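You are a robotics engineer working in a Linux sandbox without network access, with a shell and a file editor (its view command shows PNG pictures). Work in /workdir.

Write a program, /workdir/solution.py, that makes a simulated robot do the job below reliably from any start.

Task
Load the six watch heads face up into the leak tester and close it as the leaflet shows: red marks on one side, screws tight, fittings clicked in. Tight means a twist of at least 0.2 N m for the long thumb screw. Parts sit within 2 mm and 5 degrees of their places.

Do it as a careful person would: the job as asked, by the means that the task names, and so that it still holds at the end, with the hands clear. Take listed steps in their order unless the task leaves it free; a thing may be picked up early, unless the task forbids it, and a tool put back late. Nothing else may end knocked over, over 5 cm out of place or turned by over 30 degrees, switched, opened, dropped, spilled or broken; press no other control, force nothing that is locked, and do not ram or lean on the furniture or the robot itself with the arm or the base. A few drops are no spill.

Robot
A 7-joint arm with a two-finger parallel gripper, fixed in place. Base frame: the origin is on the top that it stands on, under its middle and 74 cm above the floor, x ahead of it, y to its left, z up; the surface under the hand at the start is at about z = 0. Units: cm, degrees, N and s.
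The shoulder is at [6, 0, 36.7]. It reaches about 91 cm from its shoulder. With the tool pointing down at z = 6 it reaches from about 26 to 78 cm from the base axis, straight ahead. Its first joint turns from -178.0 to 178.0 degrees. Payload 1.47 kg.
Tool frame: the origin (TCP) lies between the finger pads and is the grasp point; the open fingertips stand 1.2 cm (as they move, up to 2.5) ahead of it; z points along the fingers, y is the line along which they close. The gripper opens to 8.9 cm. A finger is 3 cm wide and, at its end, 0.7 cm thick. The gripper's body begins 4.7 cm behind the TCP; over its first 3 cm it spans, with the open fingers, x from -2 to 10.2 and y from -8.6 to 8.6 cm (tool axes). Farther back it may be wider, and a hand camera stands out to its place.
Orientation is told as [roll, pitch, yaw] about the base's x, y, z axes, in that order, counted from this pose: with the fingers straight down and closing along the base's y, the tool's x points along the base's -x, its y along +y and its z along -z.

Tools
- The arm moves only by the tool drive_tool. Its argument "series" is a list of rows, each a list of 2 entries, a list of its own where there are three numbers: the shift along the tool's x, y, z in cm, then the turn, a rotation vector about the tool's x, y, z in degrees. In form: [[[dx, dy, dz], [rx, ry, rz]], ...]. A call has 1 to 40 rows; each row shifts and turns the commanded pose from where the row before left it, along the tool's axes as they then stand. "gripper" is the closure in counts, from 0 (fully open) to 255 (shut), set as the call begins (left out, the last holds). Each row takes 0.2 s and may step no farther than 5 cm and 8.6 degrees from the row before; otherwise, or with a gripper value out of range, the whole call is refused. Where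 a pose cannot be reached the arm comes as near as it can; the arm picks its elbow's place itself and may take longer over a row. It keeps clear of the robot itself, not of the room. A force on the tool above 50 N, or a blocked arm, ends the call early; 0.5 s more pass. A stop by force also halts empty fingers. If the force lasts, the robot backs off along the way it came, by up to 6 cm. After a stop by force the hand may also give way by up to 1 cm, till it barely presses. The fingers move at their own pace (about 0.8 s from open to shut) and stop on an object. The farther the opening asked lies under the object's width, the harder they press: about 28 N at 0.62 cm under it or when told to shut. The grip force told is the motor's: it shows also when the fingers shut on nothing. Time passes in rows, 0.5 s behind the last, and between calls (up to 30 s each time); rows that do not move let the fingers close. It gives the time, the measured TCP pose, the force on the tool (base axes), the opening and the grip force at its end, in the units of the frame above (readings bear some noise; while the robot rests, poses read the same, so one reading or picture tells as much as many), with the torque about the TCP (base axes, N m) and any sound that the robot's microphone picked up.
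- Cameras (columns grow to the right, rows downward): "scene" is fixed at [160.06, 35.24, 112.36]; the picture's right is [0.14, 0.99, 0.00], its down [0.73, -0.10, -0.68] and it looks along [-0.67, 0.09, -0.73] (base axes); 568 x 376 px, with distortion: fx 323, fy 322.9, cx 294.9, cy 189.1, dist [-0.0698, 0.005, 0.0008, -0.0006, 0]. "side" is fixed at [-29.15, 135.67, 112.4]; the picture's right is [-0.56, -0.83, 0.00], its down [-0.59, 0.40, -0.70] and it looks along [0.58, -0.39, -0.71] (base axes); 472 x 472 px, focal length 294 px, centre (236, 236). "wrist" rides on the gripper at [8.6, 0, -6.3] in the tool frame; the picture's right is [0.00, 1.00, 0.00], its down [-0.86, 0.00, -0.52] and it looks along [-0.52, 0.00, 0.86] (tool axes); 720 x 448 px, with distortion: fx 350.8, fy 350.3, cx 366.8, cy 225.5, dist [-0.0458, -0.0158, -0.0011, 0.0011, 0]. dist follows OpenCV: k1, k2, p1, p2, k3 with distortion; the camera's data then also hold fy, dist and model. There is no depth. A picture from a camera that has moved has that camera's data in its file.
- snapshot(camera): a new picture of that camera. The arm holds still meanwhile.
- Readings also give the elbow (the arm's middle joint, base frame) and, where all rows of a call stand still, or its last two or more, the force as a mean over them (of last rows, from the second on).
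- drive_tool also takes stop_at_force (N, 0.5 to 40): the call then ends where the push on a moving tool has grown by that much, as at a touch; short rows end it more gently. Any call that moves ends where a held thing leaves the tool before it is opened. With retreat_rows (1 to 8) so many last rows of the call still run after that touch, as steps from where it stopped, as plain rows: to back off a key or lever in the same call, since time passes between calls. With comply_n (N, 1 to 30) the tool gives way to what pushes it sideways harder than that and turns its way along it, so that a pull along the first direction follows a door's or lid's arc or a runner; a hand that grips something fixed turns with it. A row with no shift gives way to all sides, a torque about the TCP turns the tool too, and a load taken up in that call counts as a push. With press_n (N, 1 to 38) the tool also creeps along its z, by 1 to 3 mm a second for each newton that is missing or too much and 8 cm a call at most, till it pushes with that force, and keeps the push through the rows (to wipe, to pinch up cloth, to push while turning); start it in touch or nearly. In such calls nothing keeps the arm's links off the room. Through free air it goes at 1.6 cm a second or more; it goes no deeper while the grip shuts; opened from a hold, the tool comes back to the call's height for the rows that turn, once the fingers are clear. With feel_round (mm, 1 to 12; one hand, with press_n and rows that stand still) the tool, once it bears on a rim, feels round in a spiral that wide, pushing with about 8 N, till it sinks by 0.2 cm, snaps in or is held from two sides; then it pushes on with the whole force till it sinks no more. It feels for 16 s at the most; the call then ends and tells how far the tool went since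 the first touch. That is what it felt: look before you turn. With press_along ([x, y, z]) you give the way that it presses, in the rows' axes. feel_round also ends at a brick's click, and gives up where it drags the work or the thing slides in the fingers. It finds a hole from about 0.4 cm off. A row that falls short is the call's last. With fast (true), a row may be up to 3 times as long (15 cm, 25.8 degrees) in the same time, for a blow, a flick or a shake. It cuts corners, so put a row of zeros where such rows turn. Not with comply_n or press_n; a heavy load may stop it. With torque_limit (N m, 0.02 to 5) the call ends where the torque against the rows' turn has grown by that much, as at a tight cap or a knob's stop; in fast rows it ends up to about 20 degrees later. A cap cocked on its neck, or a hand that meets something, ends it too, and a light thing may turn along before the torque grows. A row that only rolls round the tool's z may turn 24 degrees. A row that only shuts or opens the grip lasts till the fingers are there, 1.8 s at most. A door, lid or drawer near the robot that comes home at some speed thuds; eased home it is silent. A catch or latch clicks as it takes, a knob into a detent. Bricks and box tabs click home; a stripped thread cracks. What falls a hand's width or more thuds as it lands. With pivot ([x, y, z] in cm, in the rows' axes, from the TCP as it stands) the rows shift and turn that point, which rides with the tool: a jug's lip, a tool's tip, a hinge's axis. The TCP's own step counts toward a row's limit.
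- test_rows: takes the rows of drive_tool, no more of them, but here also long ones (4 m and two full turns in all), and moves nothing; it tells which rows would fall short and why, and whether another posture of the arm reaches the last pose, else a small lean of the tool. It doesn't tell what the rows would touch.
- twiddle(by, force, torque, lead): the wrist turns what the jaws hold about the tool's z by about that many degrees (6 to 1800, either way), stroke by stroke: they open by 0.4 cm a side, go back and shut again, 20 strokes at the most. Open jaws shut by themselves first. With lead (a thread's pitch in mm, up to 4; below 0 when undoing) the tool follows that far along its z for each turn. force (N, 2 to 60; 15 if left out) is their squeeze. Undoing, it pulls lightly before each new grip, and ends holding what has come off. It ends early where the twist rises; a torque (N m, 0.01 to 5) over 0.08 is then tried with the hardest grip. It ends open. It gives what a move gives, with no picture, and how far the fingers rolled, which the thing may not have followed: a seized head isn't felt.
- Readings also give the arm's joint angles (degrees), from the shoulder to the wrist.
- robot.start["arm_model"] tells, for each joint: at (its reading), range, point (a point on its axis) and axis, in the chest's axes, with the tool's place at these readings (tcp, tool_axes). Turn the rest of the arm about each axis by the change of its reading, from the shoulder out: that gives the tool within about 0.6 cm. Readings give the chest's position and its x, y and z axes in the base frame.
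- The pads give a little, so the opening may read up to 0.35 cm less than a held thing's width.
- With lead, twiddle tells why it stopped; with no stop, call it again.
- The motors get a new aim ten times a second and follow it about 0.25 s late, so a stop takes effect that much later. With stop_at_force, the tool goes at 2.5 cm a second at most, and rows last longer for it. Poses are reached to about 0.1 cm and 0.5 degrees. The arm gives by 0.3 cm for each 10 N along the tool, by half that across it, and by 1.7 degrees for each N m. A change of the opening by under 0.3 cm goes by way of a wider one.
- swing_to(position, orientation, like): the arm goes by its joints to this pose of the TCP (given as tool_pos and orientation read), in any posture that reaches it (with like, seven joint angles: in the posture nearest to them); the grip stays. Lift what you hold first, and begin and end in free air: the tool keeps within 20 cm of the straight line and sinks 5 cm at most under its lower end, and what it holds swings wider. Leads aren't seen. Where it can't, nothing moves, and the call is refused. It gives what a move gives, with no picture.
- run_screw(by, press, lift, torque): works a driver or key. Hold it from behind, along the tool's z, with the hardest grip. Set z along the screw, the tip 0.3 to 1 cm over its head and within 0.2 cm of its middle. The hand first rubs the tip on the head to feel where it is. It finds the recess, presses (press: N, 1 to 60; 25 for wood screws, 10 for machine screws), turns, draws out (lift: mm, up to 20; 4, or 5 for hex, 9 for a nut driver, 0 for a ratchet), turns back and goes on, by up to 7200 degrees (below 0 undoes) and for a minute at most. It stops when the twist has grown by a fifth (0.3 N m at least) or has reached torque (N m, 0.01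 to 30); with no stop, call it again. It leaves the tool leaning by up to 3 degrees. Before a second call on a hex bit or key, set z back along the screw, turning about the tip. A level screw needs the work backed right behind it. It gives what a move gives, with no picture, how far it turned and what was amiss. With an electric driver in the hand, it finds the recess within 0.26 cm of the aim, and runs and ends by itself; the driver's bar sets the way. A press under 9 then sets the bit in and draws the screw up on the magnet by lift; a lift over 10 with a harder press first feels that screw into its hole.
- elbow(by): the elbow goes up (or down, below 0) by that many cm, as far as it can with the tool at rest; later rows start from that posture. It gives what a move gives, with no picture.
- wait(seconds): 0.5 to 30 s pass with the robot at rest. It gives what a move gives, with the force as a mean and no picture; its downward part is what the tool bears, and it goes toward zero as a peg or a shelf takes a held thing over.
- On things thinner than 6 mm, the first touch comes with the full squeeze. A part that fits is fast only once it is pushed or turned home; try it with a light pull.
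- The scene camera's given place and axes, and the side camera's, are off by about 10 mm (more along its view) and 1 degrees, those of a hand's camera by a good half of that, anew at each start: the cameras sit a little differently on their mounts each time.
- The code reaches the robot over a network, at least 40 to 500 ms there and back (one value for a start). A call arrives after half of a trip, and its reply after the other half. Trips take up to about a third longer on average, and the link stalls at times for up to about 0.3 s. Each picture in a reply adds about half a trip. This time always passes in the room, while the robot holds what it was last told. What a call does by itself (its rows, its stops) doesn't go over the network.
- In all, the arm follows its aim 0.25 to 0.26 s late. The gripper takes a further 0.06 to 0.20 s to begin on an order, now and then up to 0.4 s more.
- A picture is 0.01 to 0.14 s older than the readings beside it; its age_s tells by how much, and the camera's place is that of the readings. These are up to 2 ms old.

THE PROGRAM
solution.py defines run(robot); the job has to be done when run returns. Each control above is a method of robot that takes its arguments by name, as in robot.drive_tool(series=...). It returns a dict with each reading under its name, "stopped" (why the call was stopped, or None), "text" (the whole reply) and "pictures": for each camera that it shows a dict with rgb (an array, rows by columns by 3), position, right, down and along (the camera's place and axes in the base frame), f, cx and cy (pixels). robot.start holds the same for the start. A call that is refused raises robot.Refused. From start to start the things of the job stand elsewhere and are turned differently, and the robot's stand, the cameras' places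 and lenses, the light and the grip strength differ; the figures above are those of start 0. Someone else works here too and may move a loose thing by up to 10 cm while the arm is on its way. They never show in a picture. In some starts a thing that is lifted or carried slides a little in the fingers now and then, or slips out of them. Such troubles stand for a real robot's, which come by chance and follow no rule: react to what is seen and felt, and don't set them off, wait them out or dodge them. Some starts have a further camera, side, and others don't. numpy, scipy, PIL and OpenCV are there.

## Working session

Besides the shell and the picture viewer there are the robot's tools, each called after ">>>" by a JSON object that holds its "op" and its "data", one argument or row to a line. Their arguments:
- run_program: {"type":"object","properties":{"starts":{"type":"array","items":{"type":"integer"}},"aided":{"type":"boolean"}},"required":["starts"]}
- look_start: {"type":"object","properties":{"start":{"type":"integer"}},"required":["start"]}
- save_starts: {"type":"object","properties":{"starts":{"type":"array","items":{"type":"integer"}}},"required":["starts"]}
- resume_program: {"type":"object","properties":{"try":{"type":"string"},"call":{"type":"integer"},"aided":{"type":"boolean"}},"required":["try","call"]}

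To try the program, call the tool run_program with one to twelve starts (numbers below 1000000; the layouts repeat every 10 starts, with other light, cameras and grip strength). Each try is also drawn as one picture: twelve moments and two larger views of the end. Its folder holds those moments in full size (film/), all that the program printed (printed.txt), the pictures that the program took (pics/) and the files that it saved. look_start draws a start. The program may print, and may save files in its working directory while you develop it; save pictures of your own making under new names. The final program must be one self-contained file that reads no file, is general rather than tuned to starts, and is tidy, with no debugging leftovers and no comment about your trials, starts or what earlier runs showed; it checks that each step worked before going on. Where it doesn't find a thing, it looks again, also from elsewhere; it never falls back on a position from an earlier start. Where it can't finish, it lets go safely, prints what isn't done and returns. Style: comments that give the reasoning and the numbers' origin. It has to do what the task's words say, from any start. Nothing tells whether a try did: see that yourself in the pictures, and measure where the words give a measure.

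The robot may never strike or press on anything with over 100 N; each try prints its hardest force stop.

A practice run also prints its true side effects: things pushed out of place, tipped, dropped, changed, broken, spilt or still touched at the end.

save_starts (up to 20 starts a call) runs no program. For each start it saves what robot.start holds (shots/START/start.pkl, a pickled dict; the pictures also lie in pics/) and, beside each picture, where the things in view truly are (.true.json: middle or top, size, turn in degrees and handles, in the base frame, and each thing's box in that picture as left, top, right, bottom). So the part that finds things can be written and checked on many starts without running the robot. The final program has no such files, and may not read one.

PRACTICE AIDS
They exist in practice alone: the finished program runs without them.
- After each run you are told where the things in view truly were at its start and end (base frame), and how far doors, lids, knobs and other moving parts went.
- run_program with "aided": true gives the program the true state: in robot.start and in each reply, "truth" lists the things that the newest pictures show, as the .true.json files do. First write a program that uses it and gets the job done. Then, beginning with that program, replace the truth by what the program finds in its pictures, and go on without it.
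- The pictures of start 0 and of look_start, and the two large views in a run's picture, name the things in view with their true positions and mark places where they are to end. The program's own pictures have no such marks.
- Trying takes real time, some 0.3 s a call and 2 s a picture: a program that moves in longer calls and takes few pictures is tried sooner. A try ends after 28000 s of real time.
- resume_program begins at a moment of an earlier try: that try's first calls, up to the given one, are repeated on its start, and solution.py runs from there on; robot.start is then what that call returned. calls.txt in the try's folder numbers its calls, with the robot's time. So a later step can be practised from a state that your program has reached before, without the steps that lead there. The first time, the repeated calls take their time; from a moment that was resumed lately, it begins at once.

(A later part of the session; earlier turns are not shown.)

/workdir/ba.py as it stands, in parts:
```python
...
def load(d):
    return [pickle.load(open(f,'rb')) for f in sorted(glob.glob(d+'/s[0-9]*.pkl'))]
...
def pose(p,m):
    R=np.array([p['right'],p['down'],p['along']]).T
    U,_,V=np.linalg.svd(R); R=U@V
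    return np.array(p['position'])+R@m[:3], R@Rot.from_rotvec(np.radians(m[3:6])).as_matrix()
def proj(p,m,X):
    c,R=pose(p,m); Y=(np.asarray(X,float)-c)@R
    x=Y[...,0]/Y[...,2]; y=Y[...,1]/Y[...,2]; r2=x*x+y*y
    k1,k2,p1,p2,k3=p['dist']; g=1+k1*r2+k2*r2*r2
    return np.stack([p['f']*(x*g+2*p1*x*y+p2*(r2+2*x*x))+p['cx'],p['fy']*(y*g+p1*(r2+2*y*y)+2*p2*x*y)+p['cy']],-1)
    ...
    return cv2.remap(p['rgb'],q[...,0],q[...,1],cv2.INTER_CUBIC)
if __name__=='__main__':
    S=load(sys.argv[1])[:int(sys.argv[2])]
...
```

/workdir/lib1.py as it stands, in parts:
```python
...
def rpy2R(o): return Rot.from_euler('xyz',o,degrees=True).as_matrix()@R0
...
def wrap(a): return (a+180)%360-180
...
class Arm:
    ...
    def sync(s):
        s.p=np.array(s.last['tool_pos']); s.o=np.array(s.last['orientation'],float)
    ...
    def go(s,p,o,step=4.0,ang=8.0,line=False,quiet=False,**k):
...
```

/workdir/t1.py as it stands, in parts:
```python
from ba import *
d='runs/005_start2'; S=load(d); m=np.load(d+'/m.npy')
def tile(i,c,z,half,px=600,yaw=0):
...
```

View /workdir/v/m.png

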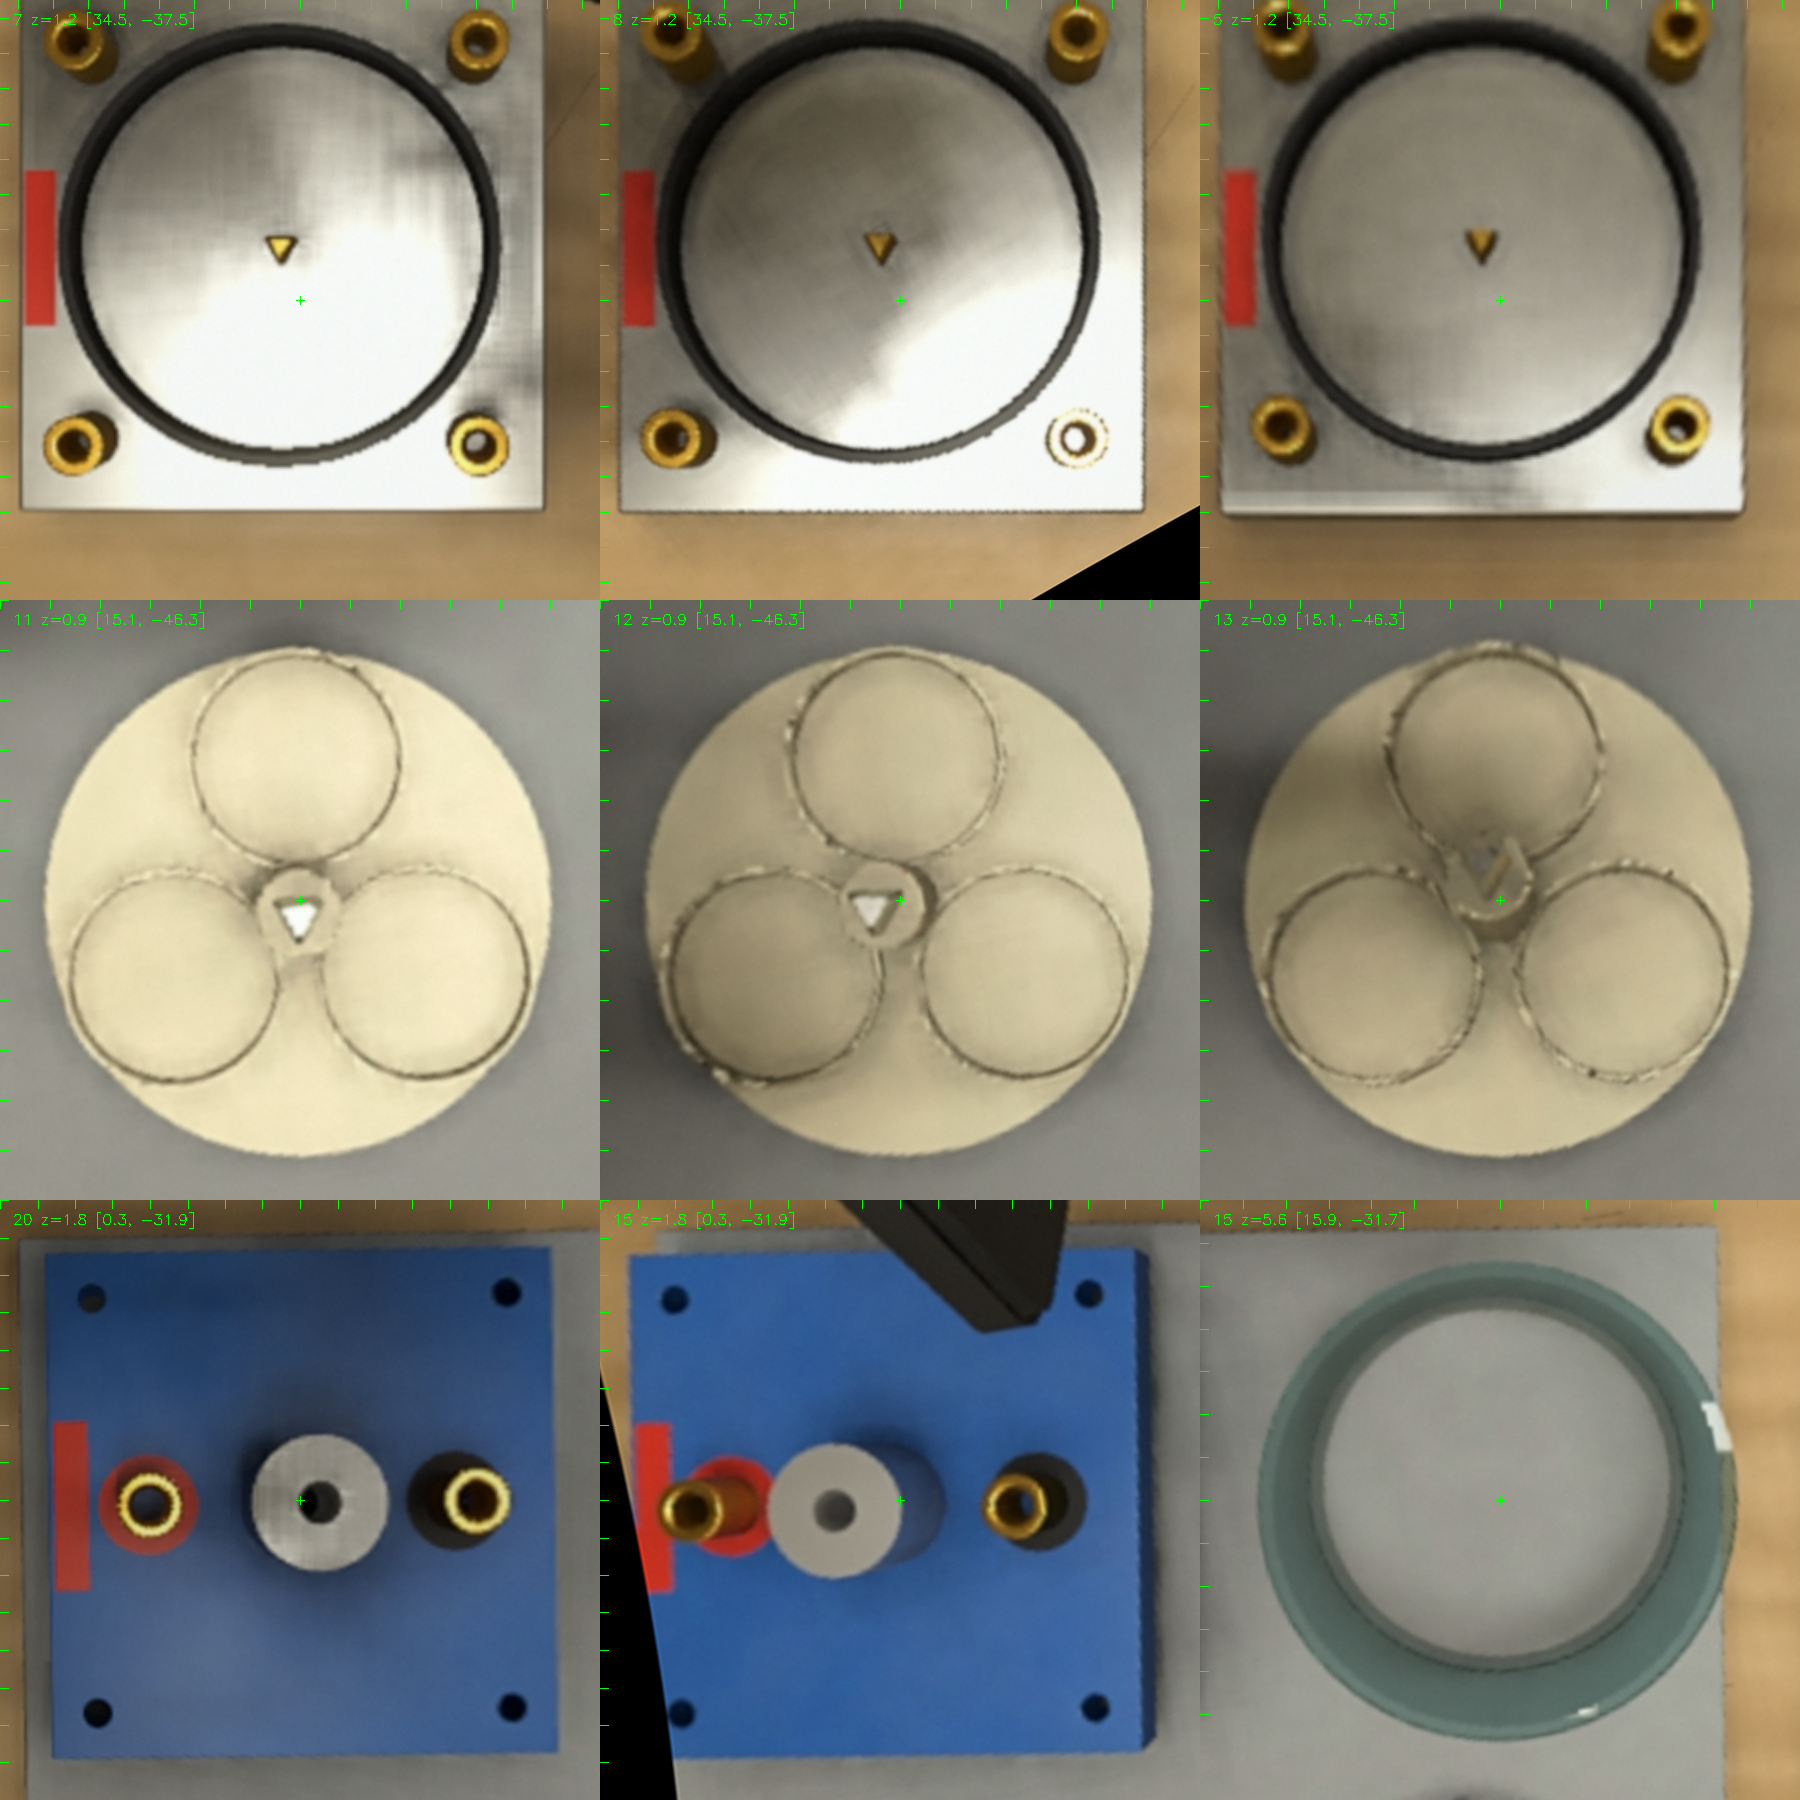

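```bash
cd /workdir; cat > meas.py <<'EOF'
from ba import *
from scipy.ndimage import map_coordinates, gaussian_filter1d
TONES=dict(light=(1/3,1/3,1/3),red=(1,-1,0),blue=(-1,0,1),cream=(.7,.7,-.7),green=(-1,1,0),brass=(1,0,-1),any=None)
def circle(x,y,z,r,n=60):
    a=np.arange(n)*2*np.pi/n; N=np.c_[np.cos(a),np.sin(a),0*a]
    return np.array([x,y,z])+r*N,N
def rect(x0,x1,y0,y1,z,n=20):
    t=np.linspace(.08,.92,n);o=np.ones(n)
    P=np.vstack([np.c_[x0+(x1-x0)*t,y0*o],np.c_[x0+(x1-x0)*t,y1*o],np.c_[x0*o,y0+(y1-y0)*t],np.c_[x1*o,y0+(y1-y0)*t]])
    return np.c_[P,np.full(len(P),z)],np.repeat([[0,-1,0],[0,1,0],[-1,0,0],[1,0,0]],n,0).astype(float)
def cat(L): return np.vstack([l[0] for l in L]),np.vstack([l[1] for l in L])
def world(d,P,N=None):
    R=Rot.from_euler('z',d.get('yaw',0),degrees=True).as_matrix()
    return P@R.T+[d['x'],d['y'],0] if N is None else N@R.T
def measure(p,m,P,N,side,tone,sign,L):
    c,R=pose(p,m); T=np.cross([0,0,1],N)
    q=proj(p,m,P); t=proj(p,m,P+.01*T)-q; o=proj(p,m,P+.01*N)-q
    n=np.c_[t[:,1],-t[:,0]]; n/=np.linalg.norm(n,axis=1)[:,None]; n*=np.sign((n*o).sum(1))[:,None]
    v=c-P; v/=np.linalg.norm(v,axis=1)[:,None]; f=(v*N).sum(1)
    ok=(q[:,0]>8)&(q[:,0]<712)&(q[:,1]>8)&(q[:,1]<440)&(-v@R[:,2]>0.6)&~((q[:,1]>285)&((q[:,0]<250)|(q[:,0]>490)))
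    if side=='near': ok&=f>0.03
    if side=='far': ok&=f<-0.03
    s=np.arange(-L-2,L+2.01,.25); Q=(q[:,None]+s[None,:,None]*n[:,None]).astype(np.float32)
    prof=cv2.remap(p['rgb'].astype(np.float32),Q[...,0],Q[...,1],cv2.INTER_CUBIC)
    g=gaussian_filter1d(prof,2.5,axis=1,order=1)*4
    g=np.linalg.norm(g,axis=2) if tone=='any' else -sign*g@np.array(TONES[tone])
    k=np.argmax(g[:,8:-8],1)+8; i=np.arange(len(k)); a,b,cc=g[i,k-1],g[i,k],g[i,k+1]
    ok&=(b>=a)&(b>=cc)&(b>3)
    off=s[k]+.25*.5*(a-cc)/np.minimum(a-2*b+cc,-1e-6)
    return ok,q+off[:,None]*n,n
def fit(S,views,m,model,d,free,freem=False,Ls=(4,3,2,1.5,1.5),show=None):
    d=dict(d); m=m.copy()
    for L in Ls:
        E=model(d); obs=[]
        for vi in views:
            for ei,((P,N),side,tone,sign) in enumerate(E):
                ok,q,n=measure(S[vi]['pic'],m,world(d,P),world(d,P,N),side,tone,sign,L)
                obs.append((vi,ei,ok,q[ok],n[ok]))
        def res(x,split=False):
            dd={**d,**dict(zip(free,x))}; mm=x[len(free):] if freem else m; E=model(dd)
            r=[((proj(S[vi]['pic'],mm,world(dd,E[ei][0][0][ok]))-q)*n).sum(1) for vi,ei,ok,q,n in obs]
            return r if split else np.concatenate(r)
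        x=least_squares(res,np.r_[[d[k] for k in free],m if freem else []],loss='cauchy',f_scale=max(.3,L/5)).x
        d.update(zip(free,x))
        if freem: m=x[len(free):]
    r=res(x,True)
    print({k:round(float(d[k]),3) for k in free}, m if freem else '')
    print('   per edge',[ (sum(len(a) for a,o in zip(r,obs) if o[1]==ei), round(float(np.median(abs(np.concatenate([a for a,o in zip(r,obs) if o[1]==ei]+[[0]])))),2)) for ei in range(len(E))])
    return d,m
if __name__=='__main__':
    dd='runs/005_start2'; S=load(dd); m=np.load(dd+'/m.npy')
    def base(d):
        C=[(a*d['b'],b*d['b']) for a in(1,-1) for b in (1,-1)]
        return [(circle(0,0,d['zr'],d['ri'],120),'far','light',1),(circle(0,0,d['z'],d['ri'],120),'near','light',1),
                (circle(0,0,d['zr'],d['ro'],120),'far','light',-1),(circle(0,0,d['z'],d['ro'],120),'near','light',-1),
                (rect(-d['h'],d['h'],-d['h'],d['h'],d['z']),'far','brass',-1),
                (rect(-d['m1'],-d['m0'],-d['mw'],d['mw'],d['z'],8),'all','red',1),
                (cat([circle(x,y,d['zb'],d['rb'],24) for x,y in C]),'far','brass',1),
                (cat([circle(x,y,d['z'],d['rb'],24) for x,y in C]),'near','brass',1),
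                (cat([circle(x,y,d['zb'],d['rh'],16) for x,y in C]),'all','brass',-1)]
    def base2(d):
        E=base(d)
        E[0]=(E[0][0],'near',)+E[0][2:]; E[1]=(E[1][0],'far',)+E[1][2:]
        return E
    d=dict(x=33.95,y=-36.03,yaw=0,zr=1.6,z=1.2,ri=5.65,ro=6.15,h=7.4,m0=6.35,m1=7.25,mw=2.2,b=5.55,zb=2.5,rb=.78,rh=.35)
    d,m=fit(S,range(11),m,base2,d,list(d),True)
    np.save(dd+'/m2.npy',m)
    for v in range(11): fit(S,[v],m,base2,d,['x','y','yaw'],Ls=(2,1.5))
    def rack(d):
        C=[(d['p']*np.cos(a),d['p']*np.sin(a)) for a in np.radians([90,210,330])]
        return [(circle(0,0,d['z'],d['r'],120),'far','cream',1),(circle(0,0,d['z0'],d['r'],120),'near','cream',1),
                (cat([circle(x,y,d['z'],d['ri'],48) for x,y in C]),'far','light',1),
                (cat([circle(x,y,d['zr'],d['ri2'],48) for x,y in C]),'far','light',-1),
                (circle(0,0,d['zh'],d['rh'],40),'near','light',1)]
    d=dict(x=15.08,y=-46.33,yaw=1,z=.9,z0=.6,r=5.05,p=2.87,ri=2.0,ri2=2.05,zr=1.15,zh=2.5,rh=.8)
    fit(S,[1,2,5,11,12,13,14],m,rack,d,list(d),Ls=(3,2,2,1.5))
    def lid(d):
        C=[(a*d['b'],b*d['b']) for a in(1,-1) for b in (1,-1)]
        return [(rect(-d['h'],d['h'],-d['h'],d['h'],d['z']),'far','blue',1),(rect(-d['h'],d['h'],-d['h'],d['h'],d['z0']),'near','blue',1),
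                (cat([circle(x,y,d['z'],d['rh'],16) for x,y in C]),'all','blue',-1),
                (circle(0,0,d['zb'],d['rb']),'all','blue',-1),(circle(0,0,d['zb'],d['rbi']),'all','light',-1),
                (cat([circle(x,0,d['z'],d['rp'],30) for x in (d['s'],-d['s'])]),'all','blue',-1),
                (cat([circle(x,0,d['zs'],d['rs'],30) for x in (d['s'],-d['s'])]),'far','light',1),
                (cat([circle(x,0,d['zs'],d['rsi'],30) for x in (d['s'],-d['s'])]),'all','light',-1),
                (rect(-d['m1'],-d['m0'],-d['mw'],d['mw'],d['z'],8),'all','red',1)]
    d=dict(x=.3,y=-31.9,yaw=1,z=1.9,z0=1,h=6.6,b=5.5,rh=.38,zb=3.8,rb=1.6,rbi=.5,s=4.05,rp=1.3,zs=3.5,rs=.75,rsi=.5,m0=5.6,m1=6.5,mw=2.2)
    fit(S,[3,15,16,17,20],m,lid,d,list(d),Ls=(5,4,3,2,1.5,1.5))
    def tube(d):
        return [(circle(0,0,d['z'],d['ro'],120),'far','green',1),(circle(0,0,d['z0'],d['ri'],120),'far','green',-1),(circle(0,0,d['z0'],d['ro'],120),'near','green',1),(circle(0,0,d['z'],d['ri'],120),'near','green',-1)]
    d=dict(x=15.9,y=-31.7,z=5.6,z0=.6,ro=5.6,ri=5.25)
    fit(S,[0,3,4,5,15,16,17],m,tube,d,list(d))
    def head(d):
        return [(circle(0,0,d['z'],d['ro']),'all','red',1),(circle(0,0,d['z'],d['ri']),'all','red',-1),(circle(0,0,d['z1'],d['r']),'far','light',-1),(circle(0,0,d['z0'],d['r']),'near','light',-1)]
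    for x,y in ((52.1,-43.8),(59.5,-44.1),(59.3,-51.1)):
        d=dict(x=x,y=y,z=2.05,ro=1.68,ri=1.45,r=1.95,z1=1.9,z0=1.0)
        fit(S,range(21,28),m,head,d,list(d))
    def cyl(tone,sg):
        return lambda d:[(circle(0,0,d['z1'],d['r']),'far',tone,sg),(circle(0,0,d['z0'],d['r']),'near',tone,sg)]
    for x,y in ((51.8,-29),(57.4,-29.3),(63,-29.5)):
        d=dict(x=x,y=y,r=1.3,z1=7.9,z0=6.9); fit(S,range(21,30),m,cyl('light',-1),d,list(d))
    d=dict(x=67.4,y=-36.7,r=1.25,z1=8.8,z0=8); fit(S,range(21,30),m,lambda d:cyl('light',-1)(d)[:1],d,['x','y','r','z1'])
    d=dict(x=52.4,y=-36.1,r=.9,z1=3.7,z0=2.2); fit(S,range(21,30),m,cyl('red',1),d,list(d))
    d=dict(x=59.9,y=-36.4,r=2.0,z1=4); fit(S,range(21,30),m,lambda d:[(circle(0,0,d['z1'],d['r']),'all','light',1)],d,list(d))
EOF
time python3 meas.py
```

```text
{'x': 33.961, 'y': -36.019, 'yaw': 0.08, 'zr': 1.785, 'z': 1.169, 'ri': 5.677, 'ro': 6.07, 'h': 7.447, 'm0': 6.419, 'm1': 7.282, 'mw': 2.193, 'b': 5.419, 'zb': 2.319, 'rb': 0.759, 'rh': 0.403} [-0.079  0.328  1.224 -0.128 -0.077 -0.114]
   per edge [(166, 0.44), (1116, 0.2), (1119, 0.22), (151, 0.14), (738, 0.21), (346, 0.19), (491, 0.27), (327, 0.65), (626, 0.52)]
{'x': 33.941, 'y': -36.003, 'yaw': 0.15} 
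   per edge [(0, 0.0), (120, 0.3), (120, 0.39), (0, 0.0), (76, 0.15), (32, 0.25), (41, 0.31), (38, 0.46), (51, 0.73)]
{'x': 33.96, 'y': -36.013, 'yaw': 0.069} 
   per edge [(0, 0.0), (120, 0.22), (120, 0.2), (0, 0.0), (80, 0.13), (32, 0.21), (40, 0.17), (24, 0.83), (55, 0.28)]
{'x': 33.969, 'y': -36.008, 'yaw': 0.034} 
   per edge [(0, 0.0), (120, 0.16), (120, 0.22), (0, 0.0), (79, 0.17), (32, 0.21), (48, 0.2), (22, 0.64), (64, 0.42)]
{'x': 33.954, 'y': -36.008, 'yaw': 0.045} 
   per edge [(34, 0.34), (79, 0.17), (80, 0.2), (32, 0.16), (59, 0.25), (32, 0.15), (48, 0.33), (26, 1.09), (61, 0.38)]
{'x': 33.965, 'y': -36.014, 'yaw': 0.044} 
   per edge [(39, 0.39), (76, 0.12), (77, 0.12), (37, 0.12), (54, 0.13), (32, 0.1), (48, 0.19), (30, 0.83), (63, 0.48)]
{'x': 33.96, 'y': -36.019, 'yaw': 0.035} 
   per edge [(41, 0.46), (74, 0.11), (75, 0.14), (39, 0.1), (57, 0.19), (32, 0.08), (48, 0.24), (28, 0.69), (64, 0.53)]
{'x': 33.969, 'y': -36.021, 'yaw': 0.13} 
   per edge [(36, 0.4), (78, 0.14), (79, 0.12), (34, 0.18), (60, 0.11), (32, 0.29), (48, 0.13), (23, 0.96), (64, 0.4)]
{'x': 33.969, 'y': -36.007, 'yaw': 0.149} 
   per edge [(0, 0.0), (120, 0.22), (120, 0.15), (0, 0.0), (76, 0.18), (32, 0.08), (42, 0.32), (28, 0.45), (56, 0.79)]
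{'x': 33.962, 'y': -36.049, 'yaw': 0.058} 
   per edge [(16, 0.24), (92, 0.15), (96, 0.25), (8, 0.38), (77, 0.14), (32, 0.15), (47, 0.51), (37, 0.29), (61, 0.61)]
{'x': 33.946, 'y': -36.026, 'yaw': 0.076} 
   per edge [(0, 0.0), (120, 0.17), (120, 0.16), (0, 0.0), (67, 0.24), (32, 0.14), (36, 0.1), (32, 0.69), (47, 0.7)]
{'x': 33.965, 'y': -36.022, 'yaw': 0.058} 
   per edge [(0, 0.0), (117, 0.18), (112, 0.27), (0, 0.0), (56, 0.25), (26, 0.17), (44, 0.38), (40, 0.36), (48, 0.96)]
{'x': 15.06, 'y': -46.373, 'yaw': 0.914, 'z': 0.91, 'z0': 0.913, 'r': 5.039, 'p': 2.871, 'ri': 1.994, 'ri2': 2.087, 'zr': 1.079, 'zh': 2.32, 'rh': 0.797} 
   per edge [(470, 0.22), (159, 0.24), (515, 0.22), (463, 0.25), (113, 0.41)]
{'x': 0.226, 'y': -31.985, 'yaw': 0.914, 'z': 2.209, 'z0': 1.227, 'h': 6.586, 'b': 5.401, 'rh': 0.354, 'zb': 3.821, 'rb': 1.616, 'rbi': 0.502, 's': 4.013, 'rp': 1.286, 'zs': 3.169, 'rs': 0.758, 'rsi': 0.539, 'm0': 5.554, 'm1': 6.451, 'mw': 2.211} 
   per edge [(156, 0.21), (59, 0.34), (165, 0.26), (199, 0.28), (240, 0.26), (187, 0.3), (97, 0.44), (208, 0.42), (68, 0.23)]
{'x': 15.83, 'y': -31.736, 'z': 5.591, 'z0': 0.611, 'ro': 5.59, 'ri': 5.253} 
   per edge [(420, 0.29), (40, 0.38), (9, 0.8), (132, 0.3)]
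{'x': 52.027, 'y': -43.811, 'z': 2.02, 'ro': 1.691, 'ri': 1.454, 'r': 1.925, 'z1': 1.885, 'z0': 1.107} 
   per edge [(375, 0.33), (377, 0.27), (205, 0.22), (150, 0.19)]
{'x': 59.529, 'y': -44.114, 'z': 1.993, 'ro': 1.692, 'ri': 1.458, 'r': 1.925, 'z1': 1.867, 'z0': 1.102} 
   per edge [(391, 0.32), (390, 0.39), (222, 0.22), (141, 0.18)]
{'x': 59.232, 'y': -51.115, 'z': 2.021, 'ro': 1.688, 'ri': 1.455, 'r': 1.926, 'z1': 1.872, 'z0': 1.093} 
   per edge [(306, 0.35), (306, 0.41), (174, 0.26), (121, 0.2)]
{'x': 51.748, 'y': -29.047, 'r': 1.257, 'z1': 7.789, 'z0': 6.795} 
   per edge [(135, 0.24), (190, 0.22)]
{'x': 57.357, 'y': -29.289, 'r': 1.256, 'z1': 7.807, 'z0': 6.8} 
   per edge [(216, 0.2), (182, 0.2)]
{'x': 62.954, 'y': -29.522, 'r': 1.255, 'z1': 7.792, 'z0': 6.784} 
   per edge [(187, 0.18), (183, 0.19)]
{'x': 67.364, 'y': -36.714, 'r': 1.181, 'z1': 8.347} 
   per edge [(185, 0.2)]
{'x': 52.337, 'y': -36.097, 'r': 0.856, 'z1': 3.585, 'z0': 2.297} 
   per edge [(239, 0.19), (205, 0.35)]
{'x': 59.843, 'y': -36.414, 'r': 1.977, 'z1': 3.914} 
   per edge [(479, 0.47)]
real	1m1.597s
user	1m9.276s
sys	0m0.242s
```

```bash
cd /workdir; cat lib1.py > solution.py; cat >> solution.py <<'EOF'
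def run(robot):
    a=Arm(robot)
    a.go([45,-8,38],[0,0,0])
    r=robot.swing_to(position=[45,-8,38],orientation=[0,0,170],like=[-10,-10,0,120,0,60,0]); print(r['text']); a.last=r; a.sync()
    def test(p,o):
        R=rpy2R(a.last['orientation']); d=R.T@(np.array(p)-a.last['tool_pos']); rv=np.degrees(Rot.from_matrix(R.T@rpy2R(o)).as_rotvec())
        r=robot.test_rows(series=[[d.tolist(),rv.tolist()]]); print(p,o,r['text'][:330].replace('\n',' | ')); return r
    r=test([20,0,3.7],[0,0,180]); print(r)
    for pt in (-10,-15,-20): test([20+2.4*np.sin(np.radians(-pt)),0,3.7],[0,pt,180])
    for x in (22,24,26): test([x,0,3.7],[0,0,180])
    for pt in (0,-5,-10,-15): test([19.5+2.4*np.sin(np.radians(-pt)),-7.5,8.5],[0,pt,160])
    test([19.1,-16.5,9.5],[0,0,130]); test([19.1,-16.5,9.5],[0,0,200]);test([19.1,-16.5,17],[0,0,130])
    for pt in (22,25,28,31): test([87.2-2.4*np.sin(np.radians(pt)),-13.9,4.8],[0,pt,170])
    for x in (74,76,77,78): test([x,0,3.8],[0,0,180])
    def fine(p,o,n=4):
        for i in range(n):
            R=rpy2R(a.last['orientation']); d=R.T@(np.array(p)-a.last['tool_pos']); rv=np.degrees(Rot.from_matrix(R.T@rpy2R(o)).as_rotvec())
            a.last=robot.drive_tool(series=[[d.tolist(),rv.tolist()]])
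            print('  fine',np.array(a.last['tool_pos'])-p,wrap(np.array(a.last['orientation'])-o),a.last['time'])
        for i in range(2):
            a.last=robot.wait(seconds=0.5); print('  wait',np.array(a.last['tool_pos'])-p,wrap(np.array(a.last['orientation'])-o),a.last['ft_force'],a.last['wrist_torque'])
        a.sync()
    a.go([52,-7,12],[0,0,170]); fine([52,-7,12],[0,0,170])
    for i in range(8):
        a.last=robot.drive_tool(series=[[[0.02,0,0],[0,0,0]]]); print('step',a.last['tool_pos'],a.last['orientation'])
    for i in range(6):
        a.last=robot.drive_tool(series=[[[0,0,0.5],[0,0,0]]]); print('down',a.last['tool_pos'],a.last['orientation'])
    a.sync()
    a.go([80,-11,16],[0,30,171]); fine([80,-11,16],[0,30,171],3)
    a.go([51,-7,16],[0,30,171]); a.go([51,-7,10],[0,30,171]); fine([51,-7,10],[0,30,171],3)
    a.go([51,-7,16],[0,30,171]); a.go([40,0,20],[0,0,180]);a.go([22,3,14],[0,-18,190]); fine([22,3,14],[0,-18,190],3)
    a.go([45,0,20],[0,0,180])
EOF
```

```text
(no output)
```

>>> {"op": "run_program", "data": {
  "starts": [18],
  "aided": true
}}

```text
start 18: the program ran to its end; ended at 62 s after 67 calls; force stops 0; side effects: none; picture: runs/006_start18/film.png
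truly, at the start (base frame, cm): round watch rack middle [86.4, 3.3, 1.8], turned -179.0 degrees; round watch rack middle [72.0, 3.1, 1.8], turned -179.0 degrees; clear chamber tube middle [71.2, -11.5, 3.1], turned -179.0 degrees; blue chamber lid middle [86.8, -11.3, 2.2], turned -179.0 degrees; sealed watch head middle [34.1, 6.5, 1.5], turned -105.0 degrees; sealed watch head middle [26.6, 5.9, 1.5], turned -82.0 degrees; sealed watch head middle [19.2, 5.3, 1.5], turned -59.0 degrees; sealed watch head middle [34.7, -0.4, 1.5], turned -36.0 degrees; sealed watch head middle [27.2, -1.1, 1.5], turned -13.0 degrees; sealed watch head middle [19.7, -1.7, 1.5], turned 10.0 degrees; long thumb screw middle [36.8, -15.0, 4.4], turned -175.0 degrees; long thumb screw middle [31.2, -15.5, 4.4], turned -175.0 degrees; long thumb screw middle [25.6, -15.9, 4.4], turned -175.0 degrees; pressure gauge middle [27.9, -8.7, 2.4], turned -175.0 degrees; red bleed valve middle [35.3, -8.1, 2.3], turned -175.0 degrees; black hand pump middle [20.4, -9.4, 4.8], turned -175.0 degrees
truly, at the end (base frame, cm): round watch rack middle [86.4, 3.3, 1.8], turned -179.0 degrees; round watch rack middle [72.0, 3.1, 1.8], turned -179.0 degrees; clear chamber tube middle [71.2, -11.5, 3.1], turned -179.0 degrees; blue chamber lid middle [86.8, -11.3, 2.2], turned -179.0 degrees; sealed watch head middle [34.1, 6.5, 1.5], turned -105.0 degrees; sealed watch head middle [26.6, 5.9, 1.5], turned -82.0 degrees; sealed watch head middle [19.2, 5.3, 1.5], turned -59.0 degrees; sealed watch head middle [34.7, -0.4, 1.5], turned -36.0 degrees; sealed watch head middle [27.2, -1.1, 1.5], turned -13.0 degrees; sealed watch head middle [19.7, -1.7, 1.5], turned 10.0 degrees; long thumb screw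 middle [36.8, -15.0, 4.4], turned -175.0 degrees; long thumb screw middle [31.2, -15.5, 4.4], turned -175.0 degrees; pressure gauge middle [27.9, -8.7, 2.4], turned -175.0 degrees; red bleed valve middle [35.3, -8.1, 2.3], turned -175.0 degrees; black hand pump middle [20.4, -9.4, 4.8], turned -175.0 degrees; leak tester base middle [51.0, -9.0, 1.2], turned 180.0 degrees
ep [52.05, -6.98, 11.92] [0.1, 0.0, 170.0]
step [52.05, -6.98, 11.92] [0.1, 0.0, 170.0]
step [52.07, -7.09, 11.91] [0.1, 0.0, 170.0]
step [52.06, -7.08, 11.91] [0.1, 0.0, 170.0]
step [52.14, -6.96, 11.89] [0.1, 0.0, 170.0]
step [52.27, -6.98, 11.89] [0.1, 0.0, 170.0]
step [52.27, -6.94, 11.77] [0.1, 0.0, 170.0]
step [52.28, -6.94, 11.78] [0.1, 0.0, 170.0]
down [52.28, -7.01, 11.27] [0.1, 0.0, 170.0]
down [52.32, -7.01, 10.75] [0.1, 0.0, 170.0]
down [52.22, -6.99, 10.27] [0.1, 0.0, 170.0]
down [52.25, -6.97, 9.82] [0.1, 0.0, 170.0]
down [52.27, -6.98, 9.4] [0.1, 0.0, 170.0]
down [52.27, -7.09, 8.97] [0.1, 0.0, 170.0]
go [ 80 -11  16] [  0  30 171] err [ 0.03 -0.01 -0.15] [ 0.  -0.1 -0.4] None [-8.7, 50.0, 0.2, 83.6, -2.0, 16.5, 2.6] [0.4, 0.2, -0.3] 8.89
  fine [ 0.01 -0.04  0.05] [0.  0.1 0.1] 36.3
  fine [-0.01  0.07 -0.01] [0.  0.  0.1] 37.3
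  fine [ 0.   -0.04  0.01] [0.  0.  0.1] 38.3
  wait [ 0.   -0.05  0.02] [0.  0.  0.1] [-0.1, -0.4, -0.2] [-0.01, 0.01, 0.01]
  wait [ 0.   -0.05  0.02] [0.  0.1 0.1] [-0.7, 0.0, 0.8] [0.03, -0.01, -0.04]
go [51 -7 16] [  0  30 171] err [ 0.02 -0.01  0.07] [0.  0.2 0.1] None [-7.0, 10.0, -2.2, 155.1, -1.8, -15.2, 1.6] [-0.4, -0.6, -1.1] 8.89
go [51 -7 10] [  0  30 171] err [ 0.1  -0.11  0.17] [0.  0.  0.1] None [-7.5, 23.8, -1.9, 152.2, -2.0, -26.1, 1.8] [0.5, -0.9, 0.6] 8.89
  fine [-0.07  0.07 -0.04] [-0.1  0.1 -0.4] 45.4
  fine [-0.09  0.06 -0.07] [0.  0.1 0.1] 46.3
  fine [ 0.   -0.02 -0.07] [0.  0.1 0.1] 47.3
  wait [-0.01 -0.01 -0.07] [0.  0.1 0.1] [0.2, -1.0, -0.1] [-0.03, 0.01, 0.03]
  wait [-0.01 -0.01 -0.07] [0.  0.1 0.1] [-0.4, -1.2, 0.1] [-0.01, 0.02, 0.04]
go [51 -7 16] [  0  30 171] err [ 0.02 -0.15  0.03] [ 0.2 -0.2  0.2] None [-7.1, 9.9, -2.3, 154.8, -1.9, -14.6, 1.5] [-0.3, 0.0, -0.6] 8.89
go [40  0 20] [  0   0 180] err [-0.19  0.04  0.2 ] [0.1 0.4 0.2] None [-2.8, -13.3, 3.0, 154.0, 0.9, 38.9, -0.7] [-0.2, -0.7, -0.2] 8.89
go [22  3 14] [  0 -18 190] err [0.04 0.1  0.12] [ 0.2 -0.1  0. ] None [5.0, -24.3, 7.3, 173.8, 4.2, 48.5, -2.2] [-0.2, -0.2, 0.1] 8.89
  fine [-0.05  0.13 -0.13] [-0.4 -0.2  0.1] 55.3
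  fine [-0.03 -0.08  0.11] [ 0.2  0.3 -0.1] 56.3
  fine [ 0.   -0.07  0.08] [ 0.2 -0.2  0. ] 57.3
  wait [ 0.01 -0.07  0.08] [ 0.2 -0.2  0. ] [-0.7, 0.2, -0.2] [0.01, 0.03, -0.03]
  wait [ 0.01 -0.07  0.08] [ 0.2 -0.2  0. ] [0.0, -0.2, -1.2] [0.01, 0.01, -0.04]
go [45  0 20] [  0   0 180] err [ 0.26 -0.28 -0.2 ] [-0.4 -0.1 -0.2] None [-2.7, -2.2, 2.2, 143.2, 0.8, 39.2, -0.9] [0.0, -1.0, -0.1] 8.89
```

```bash
cd /workdir; cat runs/006_start18/printed.txt | cut -c1-420
```

```text
go [45 -8 38] [0 0 0] err [-0.13 -0.14  0.03] [-0.2 -0.2  0.1] None [-99.9, -53.4, 61.2, 120.7, 44.8, 91.4, 128.9] [-0.2, 0.1, 0.4] 8.89
time: 4.8
tool_pos: [45.0, -7.97, 37.97]
orientation: [0.1, 0.0, 170.2]
ft_force: [-1.3, 0.1, -0.2]
wrist_torque: [0.0, 0.02, 0.0]
grip_width: 8.89
finger_force: 0.0
joint angles: [-12.4, -15.4, 0.7, 124.1, 0.1, 71.3, -1.8]
elbow: [3.38, 0.72, 66.47]
chest position: [-0.01, -0.01, 36.71]
chest axes: [[1.0, 0.0, 0.0], [0.0, 1.0, 0.0], [0.0, 0.0, 1.0]]
[20, 0, 3.7] [0, 0, 180] every row is in reach
{'stopped': None, 'text': 'every row is in reach', 'every row is in reach': '', 'truth': [{'name': 'round watch rack', 'centre': [86.4, 3.3, 1.8], 'size': [10.1, 10.1, 2.4], 'yaw': -179.0, 'tilt': 0, 'foot_top_z': [0.6, 3.0]}, {'name': 'round watch rack', 'centre': [72.0, 3.1, 1.8], 'size': [10.1, 10.1, 2.4], 'yaw': -179.0, 'tilt': 0, 'foot_top_z': [0.6, 3.0]}, {'name': 'clear chamber tube', 'centre': [71.2, -11.5, 3
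[np.float64(20.416755626400633), 0, 3.7] [0, -10, 180] every row is in reach
[np.float64(20.62116570824605), 0, 3.7] [0, -15, 180] every row is in reach
[np.float64(20.820848343981606), 0, 3.7] [0, -20, 180] every row is in reach
[22, 0, 3.7] [0, 0, 180] every row is in reach
[24, 0, 3.7] [0, 0, 180] every row is in reach
[26, 0, 3.7] [0, 0, 180] every row is in reach
[np.float64(19.5), -7.5, 8.5] [0, 0, 160] would fall short: row 1 (row 1: the arm would meet the robot's body; short by 4.4 cm and 1.0 degrees; another posture of the arm reaches the last pose)
[np.float64(19.70917378259438), -7.5, 8.5] [0, -5, 160] every row is in reach
[np.float64(19.916755626400633), -7.5, 8.5] [0, -10, 160] every row is in reach
[np.float64(20.12116570824605), -7.5, 8.5] [0, -15, 160] every row is in reach
[19.1, -16.5, 9.5] [0, 0, 130] every row is in reach
[19.1, -16.5, 9.5] [0, 0, 200] every row is in reach
[19.1, -16.5, 17] [0, 0, 130] every row is in reach
[np.float64(86.30094417580182), -13.9, 4.8] [0, 22, 170] would fall short: row 1 (row 1: the arm is stretched; short by 1.7 cm and 1.0 degrees; no clear posture reaches the last pose from here)
[np.float64(86.18571617182232), -13.9, 4.8] [0, 25, 170] would fall short: row 1 (row 1: the arm is stretched; short by 0.4 cm and 0.0 degrees; no clear posture reaches the last pose from here)
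[np.float64(86.07326824931387), -13.9, 4.8] [0, 28, 170] every row is in reach
[np.float64(85.96390862021588), -13.9, 4.8] [0, 31, 170] every row is in reach
[74, 0, 3.8] [0, 0, 180] every row is in reach
[76, 0, 3.8] [0, 0, 180] every row is in reach
[77, 0, 3.8] [0, 0, 180] every row is in reach
[78, 0, 3.8] [0, 0, 180] every row is in reach
go [52 -7 12] [  0   0 170] err [-0.16  0.07  0.26] [ 0.1 -0.1  0. ] None [-10.2, 19.6, 1.6, 130.0, -1.2, 30.6, 2.3] [1.0, -0.3, -0.3] 8.89
  fine [ 0.07  0.   -0.05] [0.1 0.  0. ] 13.9
  fine [-0.03 -0.1   0.03] [0.1 0.  0. ] 14.8
  fine [ 0.05  0.   -0.08] [-0.4 -0.1  0. ] 15.8
  fine [ 0.05  0.01 -0.08] [0.1 0.  0. ] 16.8
  wait [ 0.05  0.02 -0.08] [0.1 0.  0. ] [0.8, 0.0, -0.5] [-0.02, 0.02, -0.01]
  wait [ 0.05  0.02 -0.08] [0.1 0.  0. ] [-0.3, -0.3, -0.2] [0.0, 0.04, -0.02]
step [52.05, -6.98, 11.92] [0.1, 0.0, 170.0]
step [52.05, -6.98, 11.92] [0.1, 0.0, 170.0]
step [52.07, -7.09, 11.91] [0.1, 0.0, 170.0]
step [52.06, -7.08, 11.91] [0.1, 0.0, 170.0]
step [52.14, -6.96, 11.89] [0.1, 0.0, 170.0]
step [52.27, -6.98, 11.89] [0.1, 0.0, 170.0]
step [52.27, -6.94, 11.77] [0.1, 0.0, 170.0]
step [52.28, -6.94, 11.78] [0.1, 0.0, 170.0]
down [52.28, -7.01, 11.27] [0.1, 0.0, 170.0]
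down [52.32, -7.01, 10.75] [0.1, 0.0, 170.0]
down [52.22, -6.99, 10.27] [0.1, 0.0, 170.0]
down [52.25, -6.97, 9.82] [0.1, 0.0, 170.0]
down [52.27, -6.98, 9.4] [0.1, 0.0, 170.0]
down [52.27, -7.09, 8.97] [0.1, 0.0, 170.0]
go [ 80 -11  16] [  0  30 171] err [ 0.03 -0.01 -0.15] [ 0.  -0.1 -0.4] None [-8.7, 50.0, 0.2, 83.6, -2.0, 16.5, 2.6] [0.4, 0.2, -0.3] 8.89
  fine [ 0.01 -0.04  0.05] [0.  0.1 0.1] 36.3
  fine [-0.01  0.07 -0.01] [0.  0.  0.1] 37.3
  fine [ 0.   -0.04  0.01] [0.  0.  0.1] 38.3
  wait [ 0.   -0.05  0.02] [0.  0.  0.1] [-0.1, -0.4, -0.2] [-0.01, 0.01, 0.01]
  wait [ 0.   -0.05  0.02] [0.  0.1 0.1] [-0.7, 0.0, 0.8] [0.03, -0.01, -0.04]
go [51 -7 16] [  0  30 171] err [ 0.02 -0.01  0.07] [0.  0.2 0.1] None [-7.0, 10.0, -2.2, 155.1, -1.8, -15.2, 1.6] [-0.4, -0.6, -1.1] 8.89
go [51 -7 10] [  0  30 171] err [ 0.1  -0.11  0.17] [0.  0.  0.1] None [-7.5, 23.8, -1.9, 152.2, -2.0, -26.1, 1.8] [0.5, -0.9, 0.6] 8.89
  fine [-0.07  0.07 -0.04] [-0.1  0.1 -0.4] 45.4
  fine [-0.09  0.06 -0.07] [0.  0.1 0.1] 46.3
  fine [ 0.   -0.02 -0.07] [0.  0.1 0.1] 47.3
  wait [-0.01 -0.01 -0.07] [0.  0.1 0.1] [0.2, -1.0, -0.1] [-0.03, 0.01, 0.03]
  wait [-0.01 -0.01 -0.07] [0.  0.1 0.1] [-0.4, -1.2, 0.1] [-0.01, 0.02, 0.04]
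go [51 -7 16] [  0  30 171] err [ 0.02 -0.15  0.03] [ 0.2 -0.2  0.2] None [-7.1, 9.9, -2.3, 154.8, -1.9, -14.6, 1.5] [-0.3, 0.0, -0.6] 8.89
go [40  0 20] [  0   0 180] err [-0.19  0.04  0.2 ] [0.1 0.4 0.2] None [-2.8, -13.3, 3.0, 154.0, 0.9, 38.9, -0.7] [-0.2, -0.7, -0.2] 8.89
go [22  3 14] [  0 -18 190] err [0.04 0.1  0.12] [ 0.2 -0.1  0. ] None [5.0, -24.3, 7.3, 173.8, 4.2, 48.5, -2.2] [-0.2, -0.2, 0.1] 8.89
  fine [-0.05  0.13 -0.13] [-0.4 -0.2  0.1] 55.3
  fine [-0.03 -0.08  0.11] [ 0.2  0.3 -0.1] 56.3
  fine [ 0.   -0.07  0.08] [ 0.2 -0.2  0. ] 57.3
  wait [ 0.01 -0.07  0.08] [ 0.2 -0.2  0. ] [-0.7, 0.2, -0.2] [0.01, 0.03, -0.03]
  wait [ 0.01 -0.07  0.08] [ 0.2 -0.2  0. ] [0.0, -0.2, -1.2] [0.01, 0.01, -0.04]
go [45  0 20] [  0   0 180] err [ 0.26 -0.28 -0.2 ] [-0.4 -0.1 -0.2] None [-2.7, -2.2, 2.2, 143.2, 0.8, 39.2, -0.9] [0.0, -1.0, -0.1] 8.89
```

```bash
cd /workdir; cat lib1.py > solution.py; cat >> solution.py <<'EOF'
def run(robot):
    a=Arm(robot)
    r=robot.swing_to(position=[50,0,30],orientation=[0,0,180],like=[0,-10,0,120,0,60,0]); a.last=r; a.sync()
    a.go([52,0,14],[0,0,180])
    def st(tag,d,n,rv=(0,0,0),**k):
        for i in range(n):
            r=robot.drive_tool(series=[[list(d),list(rv)]],**k); print(tag,r['tool_pos'],r['orientation'],r['joint angles'])
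    st('0',[0,0,0],3)
    st('y+',[0,-0.02,0],12); st('y-',[0,0.02,0],12)
    st('x+',[0.02,0,0],10); st('x-',[-0.02,0,0],10)
    st('dn',[0,0,0.1],10); st('up',[0,0,-0.1],5)
    st('dnF',[0,0,0.3],5,stop_at_force=5)
    st('rz',[0,0,0],8,(0,0,0.15))
EOF
```

```text
(no output)
```

>>> {"op": "run_program", "data": {
  "starts": [18],
  "aided": true
}}

```text
start 18: the program ran to its end; ended at 78 s after 77 calls; force stops 0; side effects: none; picture: runs/007_start18/film.png
truly, at the start (base frame, cm): round watch rack middle [86.4, 3.3, 1.8], turned -179.0 degrees; round watch rack middle [72.0, 3.1, 1.8], turned -179.0 degrees; clear chamber tube middle [71.2, -11.5, 3.1], turned -179.0 degrees; blue chamber lid middle [86.8, -11.3, 2.2], turned -179.0 degrees; sealed watch head middle [34.1, 6.5, 1.5], turned -105.0 degrees; sealed watch head middle [26.6, 5.9, 1.5], turned -82.0 degrees; sealed watch head middle [19.2, 5.3, 1.5], turned -59.0 degrees; sealed watch head middle [34.7, -0.4, 1.5], turned -36.0 degrees; sealed watch head middle [27.2, -1.1, 1.5], turned -13.0 degrees; sealed watch head middle [19.7, -1.7, 1.5], turned 10.0 degrees; long thumb screw middle [36.8, -15.0, 4.4], turned -175.0 degrees; long thumb screw middle [31.2, -15.5, 4.4], turned -175.0 degrees; long thumb screw middle [25.6, -15.9, 4.4], turned -175.0 degrees; pressure gauge middle [27.9, -8.7, 2.4], turned -175.0 degrees; red bleed valve middle [35.3, -8.1, 2.3], turned -175.0 degrees; black hand pump middle [20.4, -9.4, 4.8], turned -175.0 degrees
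truly, at the end (base frame, cm): round watch rack middle [86.4, 3.3, 1.8], turned -179.0 degrees; round watch rack middle [72.0, 3.1, 1.8], turned -179.0 degrees; clear chamber tube middle [71.2, -11.5, 3.1], turned -179.0 degrees; blue chamber lid middle [86.8, -11.3, 2.2], turned -179.0 degrees; sealed watch head middle [34.1, 6.5, 1.5], turned -105.0 degrees; sealed watch head middle [26.6, 5.9, 1.5], turned -82.0 degrees; sealed watch head middle [19.2, 5.3, 1.5], turned -59.0 degrees; sealed watch head middle [34.7, -0.4, 1.5], turned -36.0 degrees; sealed watch head middle [27.2, -1.1, 1.5], turned -13.0 degrees; sealed watch head middle [19.7, -1.7, 1.5], turned 10.0 degrees; long thumb screw middle [25.6, -15.9, 4.4], turned -175.0 degrees; long thumb screw middle [20.1, -16.4, 4.4], turned -175.0 degrees; pressure gauge middle [27.9, -8.7, 2.4], turned -175.0 degrees; red bleed valve middle [35.3, -8.1, 2.3], turned -175.0 degrees; black hand pump middle [20.4, -9.4, 4.8], turned -175.0 degrees; leak tester base middle [51.0, -9.0, 1.2], turned 180.0 degrees
4, 130.8, 1.4, 32.6, -1.0]
x- [52.0, 0.07, 13.92] [-0.1, 0.0, 179.9] [2.5, 16.6, -2.4, 130.9, 1.4, 32.5, -0.8]
dn [52.08, -0.04, 13.87] [-0.1, 0.1, 179.9] [2.4, 16.8, -2.4, 130.7, 1.4, 32.5, -1.0]
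dn [52.05, -0.01, 13.75] [-0.1, 0.0, 179.9] [2.4, 16.9, -2.4, 130.7, 1.4, 32.3, -1.0]
dn [52.04, -0.02, 13.66] [-0.1, 0.0, 179.9] [2.4, 17.1, -2.4, 130.7, 1.4, 32.2, -1.0]
dn [52.05, -0.03, 13.52] [-0.1, 0.0, 179.9] [2.4, 17.2, -2.4, 130.7, 1.4, 32.0, -1.0]
dn [52.01, -0.0, 13.45] [-0.1, 0.0, 179.9] [2.4, 17.4, -2.4, 130.7, 1.4, 31.9, -1.0]
dn [52.01, -0.01, 13.33] [-0.1, 0.0, 179.9] [2.4, 17.5, -2.3, 130.8, 1.5, 31.7, -1.0]
dn [52.03, -0.01, 13.22] [-0.1, 0.0, 179.9] [2.4, 17.7, -2.3, 130.8, 1.5, 31.6, -1.0]
dn [51.92, -0.0, 13.26] [-0.1, 0.0, 179.9] [2.4, 17.5, -2.3, 131.0, 1.5, 31.5, -1.0]
dn [51.92, -0.14, 13.12] [-0.1, 0.0, 179.9] [2.3, 17.7, -2.4, 131.0, 1.5, 31.3, -1.2]
dn [51.93, 0.01, 13.03] [-0.1, 0.0, 180.0] [4.9, 17.9, -4.8, 131.0, 3.1, 31.2, -2.3]
up [51.94, -0.05, 13.11] [-0.1, 0.0, 179.9] [4.9, 17.7, -4.9, 131.0, 3.0, 31.3, -2.1]
up [52.03, -0.05, 13.24] [-0.1, 0.0, 179.9] [5.0, 17.8, -4.9, 130.7, 3.0, 31.6, -2.1]
up [51.95, -0.05, 13.2] [-0.1, 0.0, 179.9] [4.9, 17.6, -4.9, 131.0, 3.0, 31.5, -2.1]
up [51.92, -0.05, 13.35] [-0.1, 0.1, 179.9] [5.0, 17.4, -4.9, 131.0, 2.9, 31.7, -2.1]
up [51.93, 0.04, 13.45] [-0.1, 0.0, 179.9] [5.1, 17.2, -4.9, 131.0, 2.9, 31.8, -1.9]
dnF [51.91, 0.05, 13.1] [-0.1, 0.0, 179.9] [5.0, 17.7, -4.8, 131.0, 3.0, 31.4, -2.0]
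dnF [51.94, 0.03, 12.84] [-0.1, 0.0, 179.9] [5.0, 18.2, -4.8, 131.0, 3.0, 30.9, -2.1]
dnF [51.94, 0.16, 12.49] [-0.1, 0.0, 179.9] [5.0, 18.7, -4.7, 131.0, 3.1, 30.4, -2.0]
dnF [52.06, 0.05, 12.29] [-0.1, 0.0, 179.9] [4.9, 19.2, -4.7, 130.7, 3.2, 30.2, -2.2]
dnF [51.98, 0.04, 11.93] [-0.1, 0.0, 179.9] [4.9, 19.6, -4.6, 130.9, 3.3, 29.7, -2.3]
rz [52.0, 0.04, 11.97] [-0.1, 0.0, 179.9] [4.9, 19.5, -4.6, 130.9, 3.3, 29.6, -2.3]
rz [52.0, 0.04, 11.97] [-0.1, 0.0, 179.9] [4.9, 19.5, -4.6, 130.9, 3.3, 29.6, -2.3]
rz [52.08, 0.03, 11.97] [-0.1, 0.0, 179.4] [5.0, 19.7, -4.7, 130.7, 3.3, 29.7, -1.8]
rz [52.08, 0.03, 11.97] [-0.1, 0.0, 179.4] [4.9, 19.7, -4.7, 130.7, 3.3, 29.7, -1.8]
rz [52.0, 0.04, 11.96] [-0.1, 0.0, 179.4] [4.9, 19.5, -4.7, 130.9, 3.3, 29.6, -1.8]
rz [52.01, 0.04, 11.97] [-0.1, 0.0, 179.4] [4.9, 19.5, -4.7, 130.9, 3.3, 29.6, -1.8]
rz [52.0, 0.04, 11.96] [-0.1, 0.0, 178.9] [5.0, 19.5, -4.8, 130.9, 3.4, 29.6, -1.3]
rz [52.0, 0.04, 11.96] [-0.1, 0.0, 178.9] [5.0, 19.5, -4.8, 130.9, 3.4, 29.6, -1.3]
```

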